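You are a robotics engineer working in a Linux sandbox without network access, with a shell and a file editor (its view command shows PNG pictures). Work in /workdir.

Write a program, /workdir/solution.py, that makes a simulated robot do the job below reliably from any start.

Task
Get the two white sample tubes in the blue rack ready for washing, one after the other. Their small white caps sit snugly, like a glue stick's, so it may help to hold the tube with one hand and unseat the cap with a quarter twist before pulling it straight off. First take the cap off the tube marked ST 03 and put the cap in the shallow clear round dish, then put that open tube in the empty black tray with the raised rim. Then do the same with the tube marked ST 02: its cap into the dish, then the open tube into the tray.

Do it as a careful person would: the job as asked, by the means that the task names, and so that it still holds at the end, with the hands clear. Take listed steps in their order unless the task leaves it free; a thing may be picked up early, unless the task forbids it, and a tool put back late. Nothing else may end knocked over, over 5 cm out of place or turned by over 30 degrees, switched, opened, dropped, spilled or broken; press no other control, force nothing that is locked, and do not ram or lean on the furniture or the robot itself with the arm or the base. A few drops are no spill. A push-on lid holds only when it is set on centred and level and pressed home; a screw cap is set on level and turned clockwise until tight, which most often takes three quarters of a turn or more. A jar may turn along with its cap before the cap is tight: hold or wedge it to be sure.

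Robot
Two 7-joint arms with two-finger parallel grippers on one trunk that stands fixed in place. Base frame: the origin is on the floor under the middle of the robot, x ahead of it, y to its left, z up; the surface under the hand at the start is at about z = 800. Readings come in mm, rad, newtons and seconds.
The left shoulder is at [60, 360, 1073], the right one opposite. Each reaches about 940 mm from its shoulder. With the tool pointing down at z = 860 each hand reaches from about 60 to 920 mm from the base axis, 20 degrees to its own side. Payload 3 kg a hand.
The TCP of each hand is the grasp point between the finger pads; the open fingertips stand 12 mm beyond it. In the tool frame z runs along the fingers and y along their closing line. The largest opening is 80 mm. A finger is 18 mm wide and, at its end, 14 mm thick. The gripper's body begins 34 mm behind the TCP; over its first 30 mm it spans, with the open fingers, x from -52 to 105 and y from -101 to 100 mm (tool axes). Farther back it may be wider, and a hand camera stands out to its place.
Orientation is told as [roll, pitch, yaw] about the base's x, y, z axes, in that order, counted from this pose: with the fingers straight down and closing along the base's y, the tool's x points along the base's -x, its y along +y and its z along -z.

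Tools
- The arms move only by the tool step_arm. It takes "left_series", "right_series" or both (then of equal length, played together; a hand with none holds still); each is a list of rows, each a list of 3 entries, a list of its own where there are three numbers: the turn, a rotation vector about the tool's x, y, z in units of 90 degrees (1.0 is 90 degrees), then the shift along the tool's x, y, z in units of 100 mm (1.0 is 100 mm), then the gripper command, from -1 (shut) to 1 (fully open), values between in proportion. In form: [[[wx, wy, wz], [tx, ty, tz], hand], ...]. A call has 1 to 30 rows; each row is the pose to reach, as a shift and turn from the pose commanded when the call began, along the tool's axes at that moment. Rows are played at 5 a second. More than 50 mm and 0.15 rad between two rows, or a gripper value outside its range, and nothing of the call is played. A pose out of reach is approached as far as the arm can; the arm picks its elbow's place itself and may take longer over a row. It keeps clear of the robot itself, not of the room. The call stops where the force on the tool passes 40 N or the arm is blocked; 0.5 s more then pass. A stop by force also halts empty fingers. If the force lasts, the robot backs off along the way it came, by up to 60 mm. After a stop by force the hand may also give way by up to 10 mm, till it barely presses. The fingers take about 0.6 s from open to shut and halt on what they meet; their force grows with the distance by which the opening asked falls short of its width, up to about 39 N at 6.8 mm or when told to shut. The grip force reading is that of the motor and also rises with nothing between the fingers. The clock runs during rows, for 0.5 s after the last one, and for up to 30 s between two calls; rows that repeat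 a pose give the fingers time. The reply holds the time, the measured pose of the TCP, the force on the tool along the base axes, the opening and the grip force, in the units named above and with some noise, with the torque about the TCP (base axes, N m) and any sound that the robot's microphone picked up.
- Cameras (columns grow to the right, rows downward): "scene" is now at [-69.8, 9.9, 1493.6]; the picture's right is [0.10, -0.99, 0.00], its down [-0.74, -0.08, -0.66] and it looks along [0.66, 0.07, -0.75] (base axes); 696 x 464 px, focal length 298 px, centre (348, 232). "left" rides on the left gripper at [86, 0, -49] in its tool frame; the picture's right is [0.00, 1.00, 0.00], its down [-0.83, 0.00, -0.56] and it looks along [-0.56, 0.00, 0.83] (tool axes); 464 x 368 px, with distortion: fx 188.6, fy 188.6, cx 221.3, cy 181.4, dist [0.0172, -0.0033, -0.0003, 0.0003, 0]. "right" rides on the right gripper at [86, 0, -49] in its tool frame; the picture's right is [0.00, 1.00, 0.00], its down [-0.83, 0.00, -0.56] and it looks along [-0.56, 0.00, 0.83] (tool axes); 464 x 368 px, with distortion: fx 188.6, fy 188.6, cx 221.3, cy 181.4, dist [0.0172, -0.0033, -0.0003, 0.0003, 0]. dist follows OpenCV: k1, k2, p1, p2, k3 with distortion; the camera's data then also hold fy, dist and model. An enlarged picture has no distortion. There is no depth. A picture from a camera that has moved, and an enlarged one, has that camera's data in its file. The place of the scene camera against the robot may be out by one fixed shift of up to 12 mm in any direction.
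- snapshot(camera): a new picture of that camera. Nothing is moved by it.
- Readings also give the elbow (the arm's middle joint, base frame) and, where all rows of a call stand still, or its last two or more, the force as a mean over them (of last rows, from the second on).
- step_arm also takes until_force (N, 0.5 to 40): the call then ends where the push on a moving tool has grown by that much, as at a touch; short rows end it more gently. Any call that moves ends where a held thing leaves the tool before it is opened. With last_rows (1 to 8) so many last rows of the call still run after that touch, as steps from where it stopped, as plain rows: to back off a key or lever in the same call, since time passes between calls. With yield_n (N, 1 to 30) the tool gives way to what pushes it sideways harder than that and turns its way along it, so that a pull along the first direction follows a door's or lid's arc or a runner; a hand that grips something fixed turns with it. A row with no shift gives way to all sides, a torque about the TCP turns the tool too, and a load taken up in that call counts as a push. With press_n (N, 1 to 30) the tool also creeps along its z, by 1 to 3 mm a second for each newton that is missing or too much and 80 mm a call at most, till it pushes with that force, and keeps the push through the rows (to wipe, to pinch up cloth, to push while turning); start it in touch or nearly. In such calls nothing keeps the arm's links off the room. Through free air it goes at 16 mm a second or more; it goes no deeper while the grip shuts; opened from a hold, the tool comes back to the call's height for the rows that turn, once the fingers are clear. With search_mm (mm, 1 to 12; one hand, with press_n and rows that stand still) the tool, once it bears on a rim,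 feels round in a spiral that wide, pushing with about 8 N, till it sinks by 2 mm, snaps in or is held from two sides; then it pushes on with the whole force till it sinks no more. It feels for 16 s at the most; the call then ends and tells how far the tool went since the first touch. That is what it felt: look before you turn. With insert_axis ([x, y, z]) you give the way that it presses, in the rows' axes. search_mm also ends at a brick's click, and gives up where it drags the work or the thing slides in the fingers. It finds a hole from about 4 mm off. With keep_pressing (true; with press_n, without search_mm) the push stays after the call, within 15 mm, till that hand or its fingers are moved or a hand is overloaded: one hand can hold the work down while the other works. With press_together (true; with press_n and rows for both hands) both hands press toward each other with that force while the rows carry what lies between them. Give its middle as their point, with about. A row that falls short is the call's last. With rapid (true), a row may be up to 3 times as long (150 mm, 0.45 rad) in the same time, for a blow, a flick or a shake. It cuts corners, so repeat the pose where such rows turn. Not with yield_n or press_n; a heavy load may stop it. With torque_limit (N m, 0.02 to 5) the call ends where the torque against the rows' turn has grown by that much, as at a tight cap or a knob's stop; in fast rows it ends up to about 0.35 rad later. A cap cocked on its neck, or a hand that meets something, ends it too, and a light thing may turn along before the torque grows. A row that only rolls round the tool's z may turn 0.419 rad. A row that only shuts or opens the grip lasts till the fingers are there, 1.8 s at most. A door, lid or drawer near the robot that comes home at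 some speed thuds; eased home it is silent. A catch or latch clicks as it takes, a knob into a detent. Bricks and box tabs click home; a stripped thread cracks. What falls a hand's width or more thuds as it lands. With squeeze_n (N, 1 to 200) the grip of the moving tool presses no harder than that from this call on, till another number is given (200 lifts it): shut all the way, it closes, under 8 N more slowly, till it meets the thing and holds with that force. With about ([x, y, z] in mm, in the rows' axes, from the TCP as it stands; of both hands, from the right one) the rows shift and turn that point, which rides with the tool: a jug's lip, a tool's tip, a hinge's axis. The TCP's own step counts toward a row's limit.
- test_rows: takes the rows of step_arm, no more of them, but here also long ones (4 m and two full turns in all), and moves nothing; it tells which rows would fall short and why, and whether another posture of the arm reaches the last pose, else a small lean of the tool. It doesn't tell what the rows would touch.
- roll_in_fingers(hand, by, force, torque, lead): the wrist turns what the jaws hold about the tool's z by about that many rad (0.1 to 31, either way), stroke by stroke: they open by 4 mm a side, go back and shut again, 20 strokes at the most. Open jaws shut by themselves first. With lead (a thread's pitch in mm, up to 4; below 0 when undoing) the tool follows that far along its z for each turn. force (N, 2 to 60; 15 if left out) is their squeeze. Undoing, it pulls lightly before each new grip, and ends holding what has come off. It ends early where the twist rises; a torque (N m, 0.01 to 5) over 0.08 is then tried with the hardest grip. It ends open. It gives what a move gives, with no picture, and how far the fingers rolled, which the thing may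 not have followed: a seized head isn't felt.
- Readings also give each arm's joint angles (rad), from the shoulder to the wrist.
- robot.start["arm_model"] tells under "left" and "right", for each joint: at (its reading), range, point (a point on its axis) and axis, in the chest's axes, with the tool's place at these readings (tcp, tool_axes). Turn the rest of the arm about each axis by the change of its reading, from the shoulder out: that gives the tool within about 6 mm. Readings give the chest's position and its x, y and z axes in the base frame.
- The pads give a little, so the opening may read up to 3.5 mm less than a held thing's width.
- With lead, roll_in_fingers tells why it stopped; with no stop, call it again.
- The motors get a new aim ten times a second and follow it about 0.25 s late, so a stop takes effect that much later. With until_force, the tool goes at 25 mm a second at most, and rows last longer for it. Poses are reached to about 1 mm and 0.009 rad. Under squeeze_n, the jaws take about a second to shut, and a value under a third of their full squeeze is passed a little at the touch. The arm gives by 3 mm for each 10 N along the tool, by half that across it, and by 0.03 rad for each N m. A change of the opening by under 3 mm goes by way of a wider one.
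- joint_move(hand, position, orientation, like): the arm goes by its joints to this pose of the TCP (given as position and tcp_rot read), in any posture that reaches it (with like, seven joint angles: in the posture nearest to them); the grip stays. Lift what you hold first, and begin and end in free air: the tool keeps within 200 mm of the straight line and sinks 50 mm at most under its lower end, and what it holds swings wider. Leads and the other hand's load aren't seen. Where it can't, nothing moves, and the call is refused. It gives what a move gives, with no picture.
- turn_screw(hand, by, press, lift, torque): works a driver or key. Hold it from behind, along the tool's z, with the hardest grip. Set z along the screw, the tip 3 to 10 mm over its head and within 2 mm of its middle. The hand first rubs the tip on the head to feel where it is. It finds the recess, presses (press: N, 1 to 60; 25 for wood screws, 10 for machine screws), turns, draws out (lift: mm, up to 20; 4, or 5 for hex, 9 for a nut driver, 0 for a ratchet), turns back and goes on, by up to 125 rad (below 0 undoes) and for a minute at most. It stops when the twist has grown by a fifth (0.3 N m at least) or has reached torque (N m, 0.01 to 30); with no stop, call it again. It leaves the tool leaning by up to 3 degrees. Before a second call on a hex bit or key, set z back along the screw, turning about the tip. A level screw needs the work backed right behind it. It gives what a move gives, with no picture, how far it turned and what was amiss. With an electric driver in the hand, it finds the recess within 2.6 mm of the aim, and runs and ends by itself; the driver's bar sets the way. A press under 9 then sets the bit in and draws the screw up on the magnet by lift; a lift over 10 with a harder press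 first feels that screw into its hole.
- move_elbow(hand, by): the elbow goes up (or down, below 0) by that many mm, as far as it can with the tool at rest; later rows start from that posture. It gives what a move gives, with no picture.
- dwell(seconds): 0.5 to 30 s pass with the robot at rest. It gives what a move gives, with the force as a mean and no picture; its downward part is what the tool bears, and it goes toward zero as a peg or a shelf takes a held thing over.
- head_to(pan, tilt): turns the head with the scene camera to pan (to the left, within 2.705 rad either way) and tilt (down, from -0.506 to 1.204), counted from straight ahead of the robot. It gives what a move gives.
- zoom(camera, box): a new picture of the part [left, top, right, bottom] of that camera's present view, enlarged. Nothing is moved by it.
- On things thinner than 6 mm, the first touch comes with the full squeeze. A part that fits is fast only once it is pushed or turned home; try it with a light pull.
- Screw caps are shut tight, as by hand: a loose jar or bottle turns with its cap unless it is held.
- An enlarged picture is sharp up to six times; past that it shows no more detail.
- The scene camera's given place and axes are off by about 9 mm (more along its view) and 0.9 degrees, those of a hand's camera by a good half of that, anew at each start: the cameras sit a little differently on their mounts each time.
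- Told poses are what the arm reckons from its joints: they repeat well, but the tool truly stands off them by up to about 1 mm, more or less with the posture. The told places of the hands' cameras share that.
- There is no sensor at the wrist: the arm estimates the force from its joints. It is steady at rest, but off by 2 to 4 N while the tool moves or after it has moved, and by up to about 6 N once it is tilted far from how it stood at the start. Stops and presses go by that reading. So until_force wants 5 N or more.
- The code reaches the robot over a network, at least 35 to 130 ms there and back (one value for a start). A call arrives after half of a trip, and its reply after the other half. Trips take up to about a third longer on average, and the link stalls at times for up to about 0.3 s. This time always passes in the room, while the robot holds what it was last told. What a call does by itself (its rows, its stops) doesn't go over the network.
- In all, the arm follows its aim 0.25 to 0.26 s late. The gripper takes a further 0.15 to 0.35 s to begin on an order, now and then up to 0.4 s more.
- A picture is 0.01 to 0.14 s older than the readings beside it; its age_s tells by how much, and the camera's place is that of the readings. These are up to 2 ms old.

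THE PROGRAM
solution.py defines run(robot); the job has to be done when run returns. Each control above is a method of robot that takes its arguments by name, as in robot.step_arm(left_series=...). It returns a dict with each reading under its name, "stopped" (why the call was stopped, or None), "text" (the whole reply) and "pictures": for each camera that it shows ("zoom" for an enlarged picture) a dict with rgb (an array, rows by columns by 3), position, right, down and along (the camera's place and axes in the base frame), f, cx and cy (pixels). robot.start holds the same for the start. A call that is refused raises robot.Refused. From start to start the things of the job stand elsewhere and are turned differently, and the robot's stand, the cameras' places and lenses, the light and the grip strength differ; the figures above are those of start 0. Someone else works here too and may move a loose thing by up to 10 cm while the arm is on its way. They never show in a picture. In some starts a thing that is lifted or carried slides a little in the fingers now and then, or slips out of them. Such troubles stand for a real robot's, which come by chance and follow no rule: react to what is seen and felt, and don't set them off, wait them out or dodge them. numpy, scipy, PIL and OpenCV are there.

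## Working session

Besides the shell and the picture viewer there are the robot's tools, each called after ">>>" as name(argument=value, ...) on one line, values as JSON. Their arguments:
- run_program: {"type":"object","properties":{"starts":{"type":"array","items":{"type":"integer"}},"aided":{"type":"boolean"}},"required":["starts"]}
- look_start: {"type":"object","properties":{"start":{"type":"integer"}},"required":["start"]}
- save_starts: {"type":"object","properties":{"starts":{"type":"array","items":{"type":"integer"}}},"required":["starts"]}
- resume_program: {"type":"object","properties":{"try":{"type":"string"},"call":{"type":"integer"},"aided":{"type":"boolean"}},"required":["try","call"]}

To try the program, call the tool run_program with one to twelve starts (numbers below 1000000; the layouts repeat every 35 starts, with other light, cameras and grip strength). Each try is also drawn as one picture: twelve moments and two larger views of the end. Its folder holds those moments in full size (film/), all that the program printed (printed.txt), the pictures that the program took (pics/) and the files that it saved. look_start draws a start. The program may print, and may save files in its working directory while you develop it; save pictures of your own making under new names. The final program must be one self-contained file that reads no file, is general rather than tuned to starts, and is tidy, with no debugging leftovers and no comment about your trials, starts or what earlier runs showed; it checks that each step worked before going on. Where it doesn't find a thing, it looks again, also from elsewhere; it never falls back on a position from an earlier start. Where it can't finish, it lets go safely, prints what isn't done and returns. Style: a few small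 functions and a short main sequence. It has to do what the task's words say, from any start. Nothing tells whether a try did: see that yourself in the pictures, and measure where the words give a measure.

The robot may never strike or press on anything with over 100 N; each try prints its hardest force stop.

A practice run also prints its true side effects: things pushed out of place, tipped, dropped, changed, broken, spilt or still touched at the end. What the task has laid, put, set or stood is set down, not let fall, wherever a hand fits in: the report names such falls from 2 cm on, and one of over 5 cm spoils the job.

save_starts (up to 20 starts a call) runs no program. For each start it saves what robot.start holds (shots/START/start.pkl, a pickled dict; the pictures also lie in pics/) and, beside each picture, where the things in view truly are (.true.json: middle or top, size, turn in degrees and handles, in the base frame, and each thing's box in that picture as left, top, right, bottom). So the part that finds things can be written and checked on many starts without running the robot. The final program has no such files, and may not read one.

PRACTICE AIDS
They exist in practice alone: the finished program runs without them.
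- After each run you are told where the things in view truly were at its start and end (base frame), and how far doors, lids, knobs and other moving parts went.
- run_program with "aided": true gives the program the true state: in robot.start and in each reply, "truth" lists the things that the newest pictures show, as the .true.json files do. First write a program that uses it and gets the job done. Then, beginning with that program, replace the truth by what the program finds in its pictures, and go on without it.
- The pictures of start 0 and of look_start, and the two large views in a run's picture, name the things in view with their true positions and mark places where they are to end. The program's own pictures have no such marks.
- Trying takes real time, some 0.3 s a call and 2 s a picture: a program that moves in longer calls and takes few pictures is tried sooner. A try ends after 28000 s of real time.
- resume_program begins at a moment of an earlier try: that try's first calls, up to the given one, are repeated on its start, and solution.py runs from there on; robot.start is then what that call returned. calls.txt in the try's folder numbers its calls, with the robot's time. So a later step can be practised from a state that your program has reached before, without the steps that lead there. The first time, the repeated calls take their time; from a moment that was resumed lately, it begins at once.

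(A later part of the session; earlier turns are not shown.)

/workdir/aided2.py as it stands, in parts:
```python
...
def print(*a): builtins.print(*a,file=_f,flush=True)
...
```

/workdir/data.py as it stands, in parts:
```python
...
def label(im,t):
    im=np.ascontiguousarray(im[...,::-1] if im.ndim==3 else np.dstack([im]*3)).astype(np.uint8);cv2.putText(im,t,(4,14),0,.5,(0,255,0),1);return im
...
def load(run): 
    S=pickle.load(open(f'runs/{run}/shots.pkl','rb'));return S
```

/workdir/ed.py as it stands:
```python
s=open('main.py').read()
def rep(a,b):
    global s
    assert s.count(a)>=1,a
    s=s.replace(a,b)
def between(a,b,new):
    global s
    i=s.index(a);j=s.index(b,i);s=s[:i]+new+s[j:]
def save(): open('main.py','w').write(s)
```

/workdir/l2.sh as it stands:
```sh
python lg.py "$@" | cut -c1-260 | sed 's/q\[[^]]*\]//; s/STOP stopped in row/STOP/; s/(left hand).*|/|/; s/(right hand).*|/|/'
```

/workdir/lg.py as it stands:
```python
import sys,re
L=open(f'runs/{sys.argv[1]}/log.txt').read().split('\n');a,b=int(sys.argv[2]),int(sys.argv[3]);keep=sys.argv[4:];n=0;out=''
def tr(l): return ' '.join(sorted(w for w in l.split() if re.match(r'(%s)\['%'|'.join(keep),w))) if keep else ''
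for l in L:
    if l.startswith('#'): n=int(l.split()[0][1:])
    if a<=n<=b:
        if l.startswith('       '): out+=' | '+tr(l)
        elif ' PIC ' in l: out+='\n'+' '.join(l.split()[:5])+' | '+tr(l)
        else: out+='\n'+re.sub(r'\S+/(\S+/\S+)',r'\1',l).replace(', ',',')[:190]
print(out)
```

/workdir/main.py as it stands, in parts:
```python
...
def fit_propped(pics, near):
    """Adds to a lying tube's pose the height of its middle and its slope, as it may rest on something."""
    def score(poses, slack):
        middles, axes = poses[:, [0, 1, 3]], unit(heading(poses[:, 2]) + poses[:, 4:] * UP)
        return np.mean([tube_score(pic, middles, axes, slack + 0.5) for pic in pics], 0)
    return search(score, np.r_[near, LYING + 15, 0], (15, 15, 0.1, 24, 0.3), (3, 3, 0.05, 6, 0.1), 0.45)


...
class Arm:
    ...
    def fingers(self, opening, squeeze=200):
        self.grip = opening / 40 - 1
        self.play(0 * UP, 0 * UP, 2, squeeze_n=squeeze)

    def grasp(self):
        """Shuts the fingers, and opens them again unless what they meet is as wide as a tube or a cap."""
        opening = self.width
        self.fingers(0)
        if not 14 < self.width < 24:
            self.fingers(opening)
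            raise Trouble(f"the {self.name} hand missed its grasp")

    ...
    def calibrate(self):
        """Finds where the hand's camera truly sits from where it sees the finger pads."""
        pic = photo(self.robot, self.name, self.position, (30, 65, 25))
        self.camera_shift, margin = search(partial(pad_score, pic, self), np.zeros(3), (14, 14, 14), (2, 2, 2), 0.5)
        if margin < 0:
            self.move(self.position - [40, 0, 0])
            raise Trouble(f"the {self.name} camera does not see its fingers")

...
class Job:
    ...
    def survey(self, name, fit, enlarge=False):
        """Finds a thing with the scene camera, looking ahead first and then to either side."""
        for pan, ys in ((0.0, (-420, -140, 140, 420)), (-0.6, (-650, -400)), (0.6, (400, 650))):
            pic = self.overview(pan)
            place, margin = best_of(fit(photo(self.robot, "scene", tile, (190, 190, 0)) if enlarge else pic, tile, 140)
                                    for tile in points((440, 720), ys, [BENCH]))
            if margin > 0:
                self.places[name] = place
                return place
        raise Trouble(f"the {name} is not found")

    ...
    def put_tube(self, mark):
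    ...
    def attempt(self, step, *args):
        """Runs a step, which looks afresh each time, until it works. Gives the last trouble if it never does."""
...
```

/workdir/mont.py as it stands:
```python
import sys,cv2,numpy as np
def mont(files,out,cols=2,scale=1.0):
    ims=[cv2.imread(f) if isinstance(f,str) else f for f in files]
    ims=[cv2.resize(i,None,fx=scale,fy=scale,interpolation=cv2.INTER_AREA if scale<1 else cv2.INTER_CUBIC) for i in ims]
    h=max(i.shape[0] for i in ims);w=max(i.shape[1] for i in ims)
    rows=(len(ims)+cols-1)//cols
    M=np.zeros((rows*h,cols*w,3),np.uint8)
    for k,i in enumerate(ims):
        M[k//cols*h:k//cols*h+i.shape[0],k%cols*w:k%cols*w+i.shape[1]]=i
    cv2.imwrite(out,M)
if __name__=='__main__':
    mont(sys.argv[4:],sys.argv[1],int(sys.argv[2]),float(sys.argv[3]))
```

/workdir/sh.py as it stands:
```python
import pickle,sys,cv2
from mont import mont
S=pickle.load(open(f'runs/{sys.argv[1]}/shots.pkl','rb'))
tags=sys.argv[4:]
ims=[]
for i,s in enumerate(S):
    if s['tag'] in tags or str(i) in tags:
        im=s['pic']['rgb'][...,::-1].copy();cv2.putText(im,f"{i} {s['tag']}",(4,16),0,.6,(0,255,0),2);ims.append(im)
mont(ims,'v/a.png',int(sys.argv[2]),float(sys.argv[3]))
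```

```bash
cd /workdir && sed -i 's/if not 14 < self.width < 24:/if not 14 < self.width < 28:/' main.py && sh l2.sh 036_start86 4 40 tube | sed 's/tube\[685,-99,903\]\/-80\/0//' | cut -c1-200; python sh.py 036_start86 3 1 views_from_above put_tube
```

```text
#5 280.2 right pick_up_tube/overview head_to [480.4,-400.3,1219.6] F [0.5,-0.6,0.7] w 30.8 0.0   | tube[483,165,828]/-107/87 
#6 PIC 2 scene pick_up_tube/overview | tube[483,165,828]/-107/87 
#7 281.8 left swing_over/jump joint_move [497.8,195.0,1059.3] F [0.8,0.4,0.5] w 50.4 0.1   | tube[483,165,828]/-107/87 
#8 PIC 3 left pick_up_tube | tube[483,165,828]/-107/87 
   FIT fit_lying [490.0,157.25,-0.33] 0.24
#9 286.3 left swing_over/jump joint_move [513.9,149.0,1060.1] F [-0.6,-0.5,-0.6] w 50.4 0.1   | tube[483,165,828]/-107/87 
#10 288.0 left pick_up_tube/views_from_above  [512.6,222.5,1059.7] F [0.2,-0.6,-1.0] w 80.1 0.0   | tube[483,165,828]/-107/87 
#11 PIC 4 left pick_up_tube/views_from_above | tube[483,165,828]/-107/87 
#13 290.3 left pick_up_tube/views_from_above  [466.7,92.7,1060.2] F [-0.4,-0.5,-0.8] w 80.1 0.0   | tube[483,165,828]/-107/87 
#14 PIC 5 left pick_up_tube/views_from_above | tube[483,165,828]/-107/87 
   FIT fit_propped [482.69,163.25,-0.29,829.75,0.05] 0.4
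#16 295.4 left pick_up_tube/fingers  [467.0,91.8,1060.0] F [0.1,-0.8,-0.6] w 40.0 0.1   | tube[483,165,828]/-107/87 
#17 296.3 left pick_up_tube  [492.9,160.8,1061.0] F [-0.1,-1.3,-0.4] w 40.0 0.0   | tube[483,165,828]/-107/87 
#18 304.9 left pick_up_tube/lower  [491.9,160.8,859.6] F [-0.6,0.1,-0.7] w 40.0 0.0   | tube[483,165,828]/-107/87 
#19 307.5 left pick_up_tube/lower  [492.6,160.1,830.1] F [-0.8,0.1,0.5] w 40.0 0.0   | tube[483,165,828]/-107/87 
#20 309.0 left grasp/fingers  [492.6,160.1,830.1] F [-0.4,0.2,0.7] w 17.4 31.8   | tube[482,164,828]/-108/87 
#21 310.8 left pick_up_tube/rise  [493.0,161.1,1060.6] F [-0.2,0.6,-2.3] w 17.4 32.4   | tube[483,165,1059]/-108/87 
#22 313.4 left park_left/jump joint_move [470.2,400.2,1180.3] F [-0.3,-1.7,-2.3] w 17.4 31.7   | tube[471,389,1179]/3/90 
#23 314.5 right survey/overview head_to [480.4,-400.4,1219.7] F [1.3,-0.3,0.8] w 30.8 0.0   | tube[471,389,1179]/3/90 
#24 PIC 6 scene put_tube/survey/overview | tube[471,389,1179]/3/90 
   FIT fit_tray [464.38,151.88,-0.19] 0.37
   FIT fit_tray [648.12,-82.5,1.57] -0.04
#25 318.3 left swing_over/jump joint_move [488.7,146.7,1060.3] F [0.0,-0.5,-2.0] w 17.4 32.1   | tube[478,149,1059]/-101/90 
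#26 320.4 left lay_tube/over_tray  [512.4,295.2,1079.6] F [-1.6,0.3,-0.8] w 17.4 32.2   | tube[502,298,1078]/-101/90 
#27 PIC 7 left lay_tube/over_tray/look_past_tube | tube[502,298,1078]/-101/90 
   FIT fit_tray [460.62,146.25,-0.19] 0.22
#28 323.3 left lay_tube/over_tray  [484.6,142.8,1060.2] F [-0.9,-0.2,-0.9] w 17.4 32.3   | tube[474,145,1059]/-101/90 
#29 325.1 left lay_tube/over_tray  [485.0,142.0,919.9] F [-0.7,-0.9,-1.1] w 17.4 32.4   | tube[474,145,919]/-101/90 
#30 PIC 8 left lay_tube/over_tray/look_past_tube | tube[474,145,919]/-101/90 
   FIT fit_tray [455.62,148.75,-0.2] 0.21
   FIT fit_tray [460.0,145.62,-0.18] 0.18
   FIT fit_held [-10.0,0.0,0.0] 0.6
#31 326.9 left put_tube/lay_tube  [475.5,175.7,883.5] F [-0.3,0.2,-1.0] w 17.4 32.2   | tube[465,178,883]/-100/93 
#32 329.0 left lay_tube/lower  [475.8,175.8,843.8] F [-0.4,1.0,-1.7] w 17.4 31.9   | tube[465,179,843]/-101/93 
#33 331.9 left lay_tube/lower  [476.2,176.1,818.0] F [-1.0,-0.7,-0.3] w 17.2 32.0  STOP 11 | tube[465,179,817]/-100/94 
#34 333.3 left lay_tube/fingers  [476.2,176.1,817.9] F [-0.9,-0.5,-0.3] w 32.1 0.0   | tube[465,178,817]/-100/94 
#35 335.2 left lay_tube/rise  [476.2,177.2,1059.7] F [-0.9,-1.0,-0.4] w 32.1 0.0   | tube[465,178,817]/-100/94 
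#36 PIC 9 left put_tube | tube[465,178,817]/-100/94 
   FIT fit_tray [460.62,147.5,-0.19] 0.46
   FIT fit_lying [465.53,174.92,-0.19] 0.3
END
```

View /workdir/v/a.png

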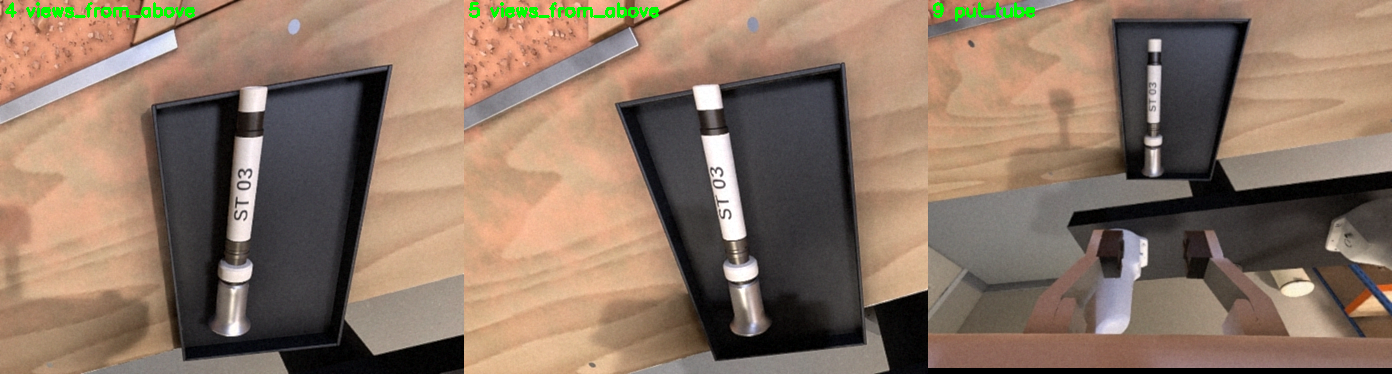

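```bash
cd /workdir && for r in 024_start49 027_start53 030_start79; do echo == $r; grep -n "left the tool" runs/$r/log.txt | head -2 | cut -c1-150; grep "PIC.*pick_up_tube" runs/$r/log.txt | head -3 | cut -c1-260; grep "pick_up_tube/lower" runs/$r/log.txt | head -3 | cut -c1-220; done; grep -l "left the tool" runs/*/log.txt
```

```text
== 024_start49
202:#124 127.6 left over_tray/swing_over/jump joint_move [536.1, 352.5, 984.1] F [2.2, 0.3, 3.3] w 0.0 27.9 STOP stopped (left hand): the held thing l
204:TROUBLE stopped (left hand): the held thing left the tool; the commanded pose is now the measured one
#143 PIC 39 scene take_tube/pick_up_tube/overview tube[591,248,825]/-67/87 dish[696,-238,807]/-161/0 tube[636,-49,903]/-80/0 tray[423,411,812]/99/0 cap[636,-49,995]/-80/0
#145 PIC 40 left put_tube/take_tube/pick_up_tube tube[591,248,825]/-67/87 dish[696,-238,807]/-161/0 tube[636,-49,903]/-80/0
#147 PIC 41 left put_tube/take_tube/pick_up_tube tube[591,248,825]/-67/87 dish[696,-238,807]/-161/0 tube[636,-49,903]/-80/0 cap[636,-49,995]/-80/0
#150 167.5 left take_tube/pick_up_tube/lower  [599.4, 250.2, 846.8] F [-0.1, -1.6, 0.6] w 40.5 0.0 
#151 169.8 left take_tube/pick_up_tube/lower  [599.1, 249.7, 826.7] F [0.0, 0.0, 0.7] w 40.5 0.0 STOP stopped in row 9 (left hand): the force on the tool changed by as much as was asked; the commanded pose now li
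#177 208.2 left take_tube/pick_up_tube/lower  [600.0, 249.7, 847.2] F [-0.9, 0.8, 0.1] w 40.5 0.0 
== 027_start53
198:#123 123.8 left over_tray/swing_over/jump joint_move [577.3, 301.6, 1069.1] F [0.3, 1.8, 1.5] w 0.0 24.3 q[0.4,0.0,-0.2,2.0,-0.4,1.3,-1.0] STOP st
200:TROUBLE stopped (left hand): the held thing left the tool; the commanded pose is now the measured one
#142 PIC 40 scene take_tube/pick_up_tube/overview tube[648,166,822]/-55/89 dish[471,-368,807]/12/0 tube[735,-48,903]/-80/0 tray[508,372,812]/-102/0 cap[460,-367,812]/-138/0
#144 PIC 41 left put_tube/take_tube/pick_up_tube tube[648,166,822]/-55/89 dish[471,-368,807]/12/0 tube[735,-48,903]/-80/0 cap[735,-48,995]/-80/0
#146 PIC 42 left put_tube/take_tube/pick_up_tube tube[648,166,822]/-55/89 dish[471,-368,807]/12/0 tube[735,-48,903]/-80/0 cap[735,-48,995]/-80/0 rack[730,-15,819]/-90/0 tray[508,372,812]/-102/0 cap[460,-367,812]/-138/0
#149 161.8 left take_tube/pick_up_tube/lower  [655.5, 172.2, 848.1] F [-0.7, 0.4, 0.1] w 39.8 0.0 q[0.2,0.6,0.1,1.9,-0.0,0.7,-2.2] 
#150 164.5 left take_tube/pick_up_tube/lower  [656.1, 172.0, 817.0] F [-0.5, 0.9, 1.5] w 39.8 0.0 q[0.2,0.6,0.1,1.9,-0.0,0.7,-2.2] 
== 030_start79
197:#122 131.6 left over_tray/swing_over/jump joint_move [451.7, -5.0, 1059.1] F [0.4, 3.1, 1.7] w 0.0 28.7 q[0.9,-0.1,-0.0,2.4,-1.5,0.8,-1.1] STOP st
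199:TROUBLE stopped (left hand): the held thing left the tool; the commanded pose is now the measured one
#141 PIC 40 scene take_tube/pick_up_tube/overview tube[494,30,814]/-80/94 dish[599,-325,807]/36/0 tube[636,-99,903]/-80/0 cap[636,-99,995]/-80/0 cap[588,-322,813]/-135/0 tray[418,160,812]/-94/0
#143 PIC 41 left put_tube/take_tube/pick_up_tube tube[494,30,814]/-80/94 dish[599,-325,807]/36/0 tube[636,-99,903]/-80/0 cap[636,-99,995]/-80/0 tray[418,160,812]/-94/0 rack[632,-66,819]/-89/0 cap[588,-322,813]/-135/0
#145 PIC 42 left put_tube/take_tube/pick_up_tube tube[494,30,814]/-80/94 dish[599,-325,807]/36/0 tube[636,-99,903]/-80/0 cap[636,-99,995]/-80/0 rack[632,-66,819]/-89/0 tray[418,160,812]/-94/0 cap[588,-322,813]/-135/0
#148 173.9 left take_tube/pick_up_tube/lower  [504.4, 29.8, 846.9] F [-2.2, 2.0, -0.4] w 40.2 0.1 q[0.4,0.4,0.2,2.2,-0.0,0.6,-2.3] 
#149 176.6 left take_tube/pick_up_tube/lower  [505.2, 30.1, 817.1] F [-2.1, 0.9, 1.5] w 40.2 0.0 q[0.4,0.5,0.2,2.2,-0.1,0.6,-2.3] 
#185 231.6 left take_tube/pick_up_tube/lower  [453.8, 319.5, 847.4] F [-1.5, 1.3, 0.2] w 39.5 0.2 q[0.4,0.1,-0.2,2.7,0.2,0.4,-2.1] 
runs/009_start5/log.txt
runs/010_start0/log.txt
runs/014_start5/log.txt
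runs/024_start49/log.txt
runs/027_start53/log.txt
runs/030_start79/log.txt
runs/033_start79/log.txt
runs/033_start82/log.txt
runs/033_start83/log.txt
runs/033_start84/log.txt
runs/033_start86/log.txt
runs/033_start87/log.txt
runs/033_start88/log.txt
runs/035_start79/log.txt
runs/035_start82/log.txt
runs/035_start85/log.txt
runs/035_start86/log.txt
runs/035_start88/log.txt
runs/035_start89/log.txt
```

```bash
cd /workdir && cat > exp.py <<'E'

_T={}
def new_white_spots(a,b,c): yield _T['tube']+[20,10,0]
def run(robot):
    job=Job(robot);job.left.fingers(80);job.left.calibrate();job.survey('rack',fit_rack)
    T=robot.snapshot(camera='scene')['truth']
    _T['tube']=np.array([t['centre'] for t in T if t['name']=='sample tube' and t.get('tilt',0)>50][0],float)
    print(job.attempt(job.pick_up_tube))
    if job.left.holding: print(job.put_tube('ST 03'))
E
cat main.py exp.py dev.py > solution.py
```

```text
(no output)
```

>>> resume_program(try="024_start49", call=142, aided=true)

```text
start 49: the program ran to its end; ended at 155 s after 4 calls; force stops 0; side effects: tube was dropped, not set down; picture: runs/037_start49/film.png
truly, at the start (base frame, mm): sample tube middle [634.0, -114.0, 903.0], turned -105.0 degrees; petri dish middle [696.0, -238.0, 807.0], turned -161.0 degrees; black tube tray top [423.0, 411.0, 802.0], turned 99.0 degrees; sample tube middle [634.0, -48.0, 903.0], turned -80.0 degrees; tube cap middle [634.0, -114.0, 995.0], turned -105.0 degrees; tube cap middle [634.0, -48.0, 995.0], turned -80.0 degrees; crust crumb middle [619.0, 337.0, 804.0], turned -37.0 degrees; crust crumb middle [605.0, 309.0, 804.0], turned -71.0 degrees; tester power switch middle [836.0, -253.0, 891.0], turned to -0.0 degrees (shut 0.0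, open 18.0); crust crumb middle [684.0, 348.0, 804.0], turned 28.0 degrees; crust crumb middle [657.0, 465.0, 804.0], turned -38.0 degrees; black tube tray middle [423.0, 411.0, 812.0], turned 99.0 degrees; green test button middle [838.0, -410.0, 890.0], slid to -0.0 (shut 0.0, open 4.0); blue tube rack middle [630.0, -15.0, 819.0], turned -90.0 degrees; flat pebble middle [829.0, 389.0, 808.0], turned -107.0 degrees
truly, at the end (base frame, mm): sample tube middle [559.0, 37.0, 837.0], turned -97.0 degrees; petri dish middle [696.0, -238.0, 807.0], turned -161.0 degrees; black tube tray top [423.0, 411.0, 802.0], turned 99.0 degrees; sample tube middle [636.0, -49.0, 903.0], turned -80.0 degrees; black tube tray middle [423.0, 411.0, 812.0], turned 99.0 degrees; crust crumb middle [605.0, 309.0, 804.0], turned -71.0 degrees; crust crumb middle [619.0, 337.0, 804.0], turned -37.0 degrees; crust crumb middle [654.0, 421.0, 804.0], turned 0.0 degrees; tube cap middle [636.0, -49.0, 995.0], turned -80.0 degrees; crust crumb middle [657.0, 465.0, 804.0], turned -38.0 degrees; grey rock core middle [645.0, -451.0, 809.0], turned -90.0 degrees
truly, parts that move: tester power switch turns from 0 (shut) to 18 (open) degrees: -0 at the start, -0 to -0 on the way, -0 at the end; green test button slides from 0 (shut) to 4 (open) mm: -0 at the start, -0 to -0 on the way, -0 at the end; tester lid turns from 0 (shut) to 100 (open) degrees: -0 at the start, -0 to -0 on the way, -0 at the end; vent valve turns from 0 (shut) to 90 (open) degrees: 0 at the start, 0 to 0 on the way, 0 at the end
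```

>>> resume_program(try="027_start53", call=141, aided=true)

```text
start 53: the program ran to its end; ended at 206 s after 38 calls; force stops 0; side effects: none; picture: runs/038_start53/film.png
truly, at the start (base frame, mm): sample tube middle [734.0, -114.0, 903.0], turned -105.0 degrees; petri dish middle [471.0, -368.0, 807.0], turned 12.0 degrees; black tube tray top [508.0, 372.0, 802.0], turned -102.0 degrees; sample tube middle [734.0, -48.0, 903.0], turned -80.0 degrees; tube cap middle [734.0, -114.0, 995.0], turned -105.0 degrees; tube cap middle [734.0, -48.0, 995.0], turned -80.0 degrees; black tube tray middle [508.0, 372.0, 812.0], turned -102.0 degrees
truly, at the end (base frame, mm): sample tube middle [513.0, 406.0, 817.0], turned 89.0 degrees; petri dish middle [471.0, -368.0, 807.0], turned 12.0 degrees; black tube tray top [508.0, 372.0, 802.0], turned -102.0 degrees; sample tube middle [735.0, -48.0, 903.0], turned -80.0 degrees; black tube tray middle [508.0, 372.0, 812.0], turned -102.0 degrees; tube cap middle [463.0, -364.0, 812.0], turned -134.0 degrees
truly, parts that move: tester power switch turns from 0 (shut) to 18 (open) degrees: -0 at the start, -0 to -0 on the way, -0 at the end; green test button slides from 0 (shut) to 4 (open) mm: -0 at the start, -0 to -0 on the way, -0 at the end; tester lid turns from 0 (shut) to 100 (open) degrees: -0 at the start, -0 to -0 on the way, -0 at the end; vent valve turns from 0 (shut) to 90 (open) degrees: 0 at the start, 0 to 0 on the way, 0 at the end
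None
None
```

>>> resume_program(try="030_start79", call=140, aided=true)

```text
start 79: the program ran to its end; ended at 159 s after 4 calls; force stops 0; side effects: none; picture: runs/039_start79/film.png
truly, at the start (base frame, mm): sample tube middle [634.0, -164.0, 903.0], turned -105.0 degrees; petri dish middle [599.0, -325.0, 807.0], turned 36.0 degrees; black tube tray top [418.0, 160.0, 802.0], turned -94.0 degrees; sample tube middle [634.0, -98.0, 903.0], turned -80.0 degrees; tube cap middle [634.0, -164.0, 995.0], turned -105.0 degrees; tube cap middle [634.0, -98.0, 995.0], turned -80.0 degrees; black tube tray middle [418.0, 160.0, 812.0], turned -94.0 degrees; crust crumb middle [619.0, 287.0, 804.0], turned -37.0 degrees; crust crumb middle [684.0, 298.0, 804.0], turned 28.0 degrees; tester power switch middle [836.0, -303.0, 891.0], turned to -0.0 degrees (shut 0.0, open 18.0); blue tube rack middle [630.0, -65.0, 819.0], turned -90.0 degrees
truly, at the end (base frame, mm): sample tube middle [494.0, 30.0, 814.0], turned -80.0 degrees; petri dish middle [599.0, -325.0, 807.0], turned 36.0 degrees; black tube tray top [418.0, 160.0, 802.0], turned -94.0 degrees; sample tube middle [636.0, -99.0, 903.0], turned -80.0 degrees; tube cap middle [636.0, -99.0, 995.0], turned -80.0 degrees; tube cap middle [588.0, -322.0, 813.0], turned -135.0 degrees; crust crumb middle [619.0, 287.0, 804.0], turned -37.0 degrees; crust crumb middle [654.0, 371.0, 804.0], turned 0.0 degrees; crust crumb middle [657.0, 415.0, 804.0], turned -38.0 degrees; black tube tray middle [418.0, 160.0, 812.0], turned -94.0 degrees
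truly, parts that move: tester power switch turns from 0 (shut) to 18 (open) degrees: -0 at the start, -0 to -0 on the way, -0 at the end; green test button slides from 0 (shut) to 4 (open) mm: -0 at the start, -0 to -0 on the way, -0 at the end; tester lid turns from 0 (shut) to 100 (open) degrees: -0 at the start, -0 to -0 on the way, -0 at the end; vent valve turns from 0 (shut) to 90 (open) degrees: 0 at the start, 0 to 0 on the way, 0 at the end
```

```bash
cd /workdir && for r in 037_start49 038_start53 039_start79; do echo == $r; sh l2.sh $r 4 60 tube | grep "FIT fit_[lph]\|TROUBLE\|lower\|grasp\|PIC.*put_tube |" | cut -c1-170 | head -16; done; python - <<'E'
from data import *
ims=[]
for r in('037_start49','038_start53','039_start79'):
    ims+=[label(s['pic']['rgb'],r) for s in load(r) if s['tag']=='views_from_above'][:2]
mont(ims,'v/a.png',4,.8)
E
```

```text
== 037_start49
TROUBLE the left camera does not see its fingers
== 038_start53
   FIT fit_lying [686.0,35.25,0.04] 0.22
   FIT fit_propped [680.38,45.56,0.12,836.5,0.16] 0.39
#20 177.0 left pick_up_tube/lower  [690.9,47.5,867.6] F [0.9,0.1,-0.5] w 39.7 0.1   | tube[681,46,837]/-103/80 tube[735,-48,903]/-80/0
#21 179.5 left pick_up_tube/lower  [690.6,46.9,839.0] F [0.4,2.2,1.3] w 39.7 0.1   | tube[681,46,837]/-103/80 tube[735,-48,903]/-80/0
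#22 180.9 left grasp/fingers  [690.6,46.7,839.0] F [0.0,1.2,1.0] w 17.0 31.5   | tube[681,46,837]/-103/80 tube[735,-48,903]/-80/0
   FIT fit_held [-10.12,0.0,0.62] 0.6
#34 198.8 left lay_tube/lower  [502.1,408.2,843.8] F [1.0,1.3,0.9] w 16.9 30.9   | tube[513,406,844]/85/92 tube[735,-48,903]/-80/0
#35 201.5 left lay_tube/lower  [502.7,407.5,817.2] F [-1.5,-0.3,9.2] w 16.9 30.6   | tube[513,406,817]/88/94 tube[735,-48,903]/-80/0
#38 PIC 10 left put_tube | tube[513,406,817]/89/94 tube[735,-48,903]/-80/0
   FIT fit_lying [511.16,405.64,2.98] 0.3
== 039_start79
TROUBLE the left camera does not see its fingers
```

View /workdir/v/a.png

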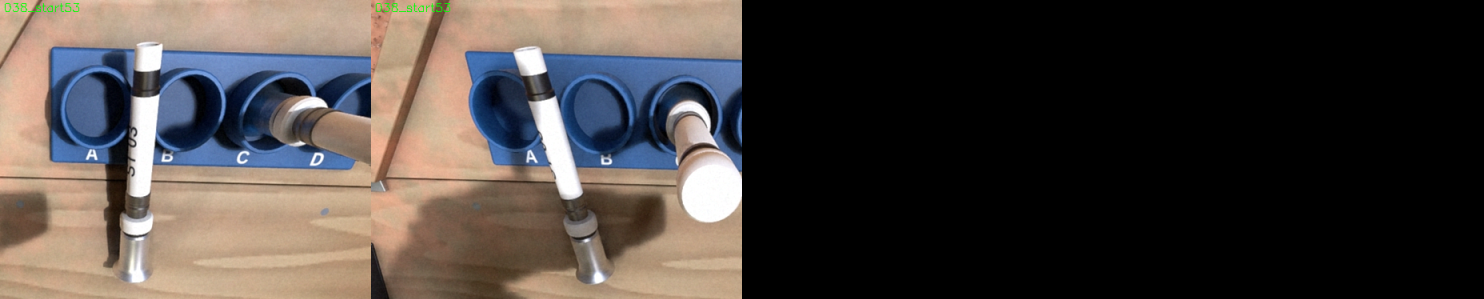

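```bash
cd /workdir && sed -i 's/job.left.calibrate();/job.attempt(job.left.calibrate);/' exp.py && cat main.py exp.py dev.py > solution.py
```

```text
(no output)
```

>>> resume_program(try="024_start49", call=142, aided=true)

```text
start 49: the program ran to its end; ended at 211 s after 42 calls; force stops 0; side effects: none; picture: runs/040_start49/film.png
truly, at the start (base frame, mm): sample tube middle [634.0, -114.0, 903.0], turned -105.0 degrees; petri dish middle [696.0, -238.0, 807.0], turned -161.0 degrees; black tube tray top [423.0, 411.0, 802.0], turned 99.0 degrees; sample tube middle [634.0, -48.0, 903.0], turned -80.0 degrees; tube cap middle [634.0, -114.0, 995.0], turned -105.0 degrees; tube cap middle [634.0, -48.0, 995.0], turned -80.0 degrees; crust crumb middle [619.0, 337.0, 804.0], turned -37.0 degrees; crust crumb middle [605.0, 309.0, 804.0], turned -71.0 degrees; tester power switch middle [836.0, -253.0, 891.0], turned to -0.0 degrees (shut 0.0, open 18.0); crust crumb middle [684.0, 348.0, 804.0], turned 28.0 degrees; crust crumb middle [657.0, 465.0, 804.0], turned -38.0 degrees; black tube tray middle [423.0, 411.0, 812.0], turned 99.0 degrees; green test button middle [838.0, -410.0, 890.0], slid to -0.0 (shut 0.0, open 4.0); blue tube rack middle [630.0, -15.0, 819.0], turned -90.0 degrees; flat pebble middle [829.0, 389.0, 808.0], turned -107.0 degrees
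truly, at the end (base frame, mm): sample tube middle [418.0, 441.0, 817.0], turned -90.0 degrees; petri dish middle [696.0, -238.0, 807.0], turned -161.0 degrees; black tube tray top [423.0, 411.0, 802.0], turned 99.0 degrees; sample tube middle [636.0, -49.0, 903.0], turned -80.0 degrees; black tube tray middle [423.0, 411.0, 812.0], turned 99.0 degrees; crust crumb middle [605.0, 309.0, 804.0], turned -71.0 degrees; tube cap middle [636.0, -49.0, 995.0], turned -80.0 degrees; grey rock core middle [645.0, -451.0, 809.0], turned -90.0 degrees
truly, parts that move: tester power switch turns from 0 (shut) to 18 (open) degrees: -0 at the start, -0 to -0 on the way, -0 at the end; green test button slides from 0 (shut) to 4 (open) mm: -0 at the start, -0 to -0 on the way, -0 at the end
None
None
```

>>> resume_program(try="030_start79", call=140, aided=true)

```text
start 79: the program ran to its end; ended at 223 s after 51 calls; force stops 0; side effects: none; picture: runs/041_start79/film.png
truly, at the start (base frame, mm): sample tube middle [634.0, -164.0, 903.0], turned -105.0 degrees; petri dish middle [599.0, -325.0, 807.0], turned 36.0 degrees; black tube tray top [418.0, 160.0, 802.0], turned -94.0 degrees; sample tube middle [634.0, -98.0, 903.0], turned -80.0 degrees; tube cap middle [634.0, -164.0, 995.0], turned -105.0 degrees; tube cap middle [634.0, -98.0, 995.0], turned -80.0 degrees; black tube tray middle [418.0, 160.0, 812.0], turned -94.0 degrees; crust crumb middle [619.0, 287.0, 804.0], turned -37.0 degrees; crust crumb middle [684.0, 298.0, 804.0], turned 28.0 degrees; tester power switch middle [836.0, -303.0, 891.0], turned to -0.0 degrees (shut 0.0, open 18.0); blue tube rack middle [630.0, -65.0, 819.0], turned -90.0 degrees
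truly, at the end (base frame, mm): sample tube middle [419.0, 193.0, 817.0], turned -96.0 degrees; petri dish middle [599.0, -325.0, 807.0], turned 36.0 degrees; black tube tray top [418.0, 160.0, 802.0], turned -94.0 degrees; sample tube middle [636.0, -99.0, 903.0], turned -80.0 degrees; black tube tray middle [418.0, 160.0, 812.0], turned -94.0 degrees; tube cap middle [636.0, -99.0, 995.0], turned -80.0 degrees; crust crumb middle [684.0, 298.0, 804.0], turned 28.0 degrees; blue tube rack middle [632.0, -66.0, 819.0], turned -89.0 degrees; tube cap middle [588.0, -322.0, 813.0], turned -135.0 degrees
truly, parts that move: tester power switch turns from 0 (shut) to 18 (open) degrees: -0 at the start, -0 to -0 on the way, -0 at the end
None
None
```

```bash
cd /workdir && for r in 040_start49 041_start79; do echo == $r; sh l2.sh $r 1 70 tube | grep "FIT fit_[lph]\|TROUBLE\|lower\|grasp\|CAL\|PIC.*put_tube |" | cut -c1-170 | head -16; done; python - <<'E'
from data import *
ims=[]
for r in('040_start49','041_start79'):
    ims+=[label(s['pic']['rgb'],r) for s in load(r) if s['tag']=='calibrate'][:2]
    ims+=[label(s['pic']['rgb'],r) for s in load(r) if s['tag']=='views_from_above'][:2]
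mont(ims,'v/a.png',4,.7)
E
```

```text
== 040_start49
TROUBLE the left camera does not see its fingers
   CAL left [-4.5   -1.     2.625]
   FIT fit_lying [570.5,20.75,-0.54] 0.1
   FIT fit_propped [559.44,35.75,-0.44,838.75,0.18] 0.33
#24 182.9 left pick_up_tube/lower  [568.8,31.9,870.7] F [0.3,0.6,2.4] w 39.7 0.0   | tube[559,37,837]/-97/79 tube[636,-49,903]/-80/0
#25 185.7 left pick_up_tube/lower  [568.3,31.8,840.0] F [0.8,0.7,2.5] w 39.7 0.1   | tube[559,37,837]/-97/79 tube[636,-49,903]/-80/0
#26 187.0 left grasp/fingers  [568.3,31.9,840.0] F [0.7,0.6,2.5] w 17.1 40.2   | tube[558,37,837]/-97/80 tube[636,-49,903]/-80/0
   FIT fit_held [-10.0,0.0,-4.0] 0.6
#38 205.1 left lay_tube/lower  [429.7,444.3,843.3] F [-0.6,-0.9,0.9] w 16.8 40.0   | tube[418,442,843]/-82/91 tube[636,-49,903]/-80/0
#39 207.9 left lay_tube/lower  [429.7,443.6,817.6] F [-0.3,0.6,0.8] w 16.8 39.6  STOP 10 | tube[418,442,817]/-89/94 tube[636,-49,903]/-80/0
#42 PIC 11 left put_tube | tube[418,441,817]/-90/94 tube[636,-49,903]/-80/0
   FIT fit_lying [420.2,439.8,0.17] 0.27
== 041_start79
TROUBLE the left camera does not see its fingers
TROUBLE the left camera does not see its fingers
TROUBLE the left camera does not see its fingers
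TROUBLE the left camera does not see its fingers
   CAL left [  1.75   -1.875 -10.875]
   FIT fit_lying [495.5,28.5,0.19] 0.08
   FIT fit_propped [494.56,29.06,0.2,816.62,-0.06] 0.26
#33 193.9 left pick_up_tube/lower  [504.7,32.7,846.9] F [-3.5,0.5,1.5] w 40.0 0.2   | tube[494,30,814]/-80/94 tube[636,-99,903]/-80/0
#34 196.7 left pick_up_tube/lower  [505.0,31.2,816.0] F [-2.3,1.6,-0.4] w 40.0 0.1   | tube[494,30,814]/-80/94 tube[636,-99,903]/-80/0
#35 198.3 left grasp/fingers  [504.8,31.2,815.9] F [-2.9,1.0,0.0] w 16.8 39.8   | tube[494,29,814]/-80/94 tube[636,-99,903]/-80/0
   FIT fit_held [-10.25,0.0,-8.0] 0.6
#47 216.9 left lay_tube/lower  [431.4,192.4,843.2] F [-1.8,1.2,-0.4] w 16.8 40.1   | tube[420,193,841]/-93/87 tube[636,-99,903]/-80/0
#48 219.6 left lay_tube/lower  [431.9,192.1,819.0] F [-1.0,0.0,1.2] w 16.8 40.6  STOP 10 | tube[420,193,818]/-96/94 tube[636,-99,903]/-80/0
#51 PIC 14 left put_tube | tube[419,193,817]/-96/94 tube[636,-99,903]/-80/0
   FIT fit_lying [417.97,192.03,-0.07] 0.33
```

View /workdir/v/a.png

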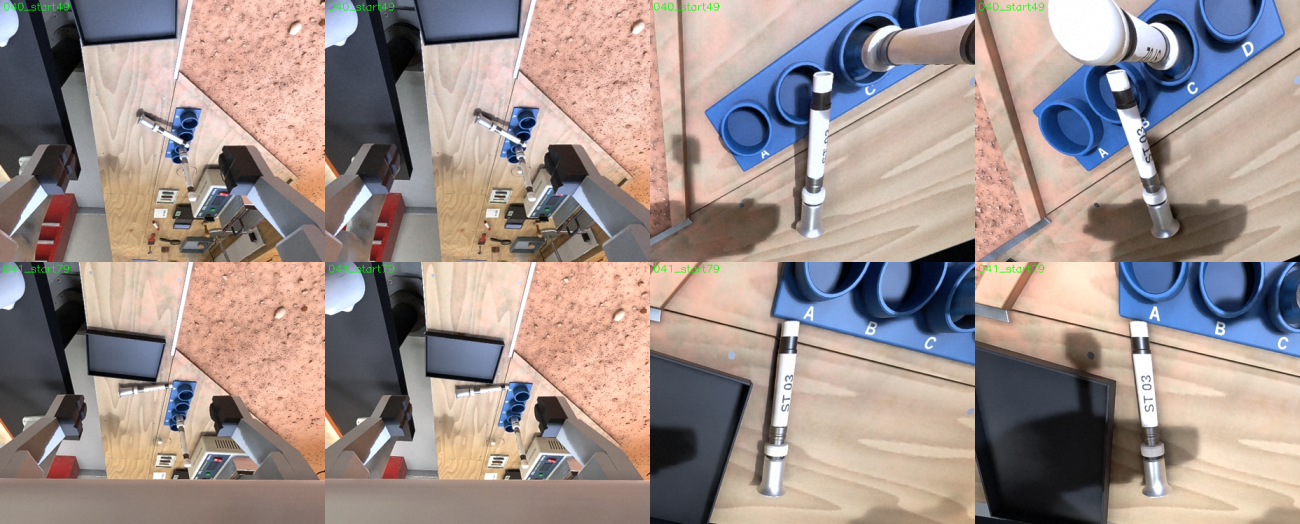

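```bash
cd /workdir && cat > e.py <<'E'
from ed import *
rep('''            if margin > 0:
                tube, margin = fit_propped''','''            if margin > -0.1:
                tube, margin = fit_propped''')
rep('(3, 3, 0.05, 6, 0.1), 0.45)','(3, 3, 0.05, 6, 0.1), 0.5)')
rep('(15, 15, 0.1, 24, 0.3)','(21, 21, 0.15, 24, 0.3)')
save()
E
python e.py; cp main.py main_v7.py; cat main.py dev.py > solution.py
```

```text
(no output)
```

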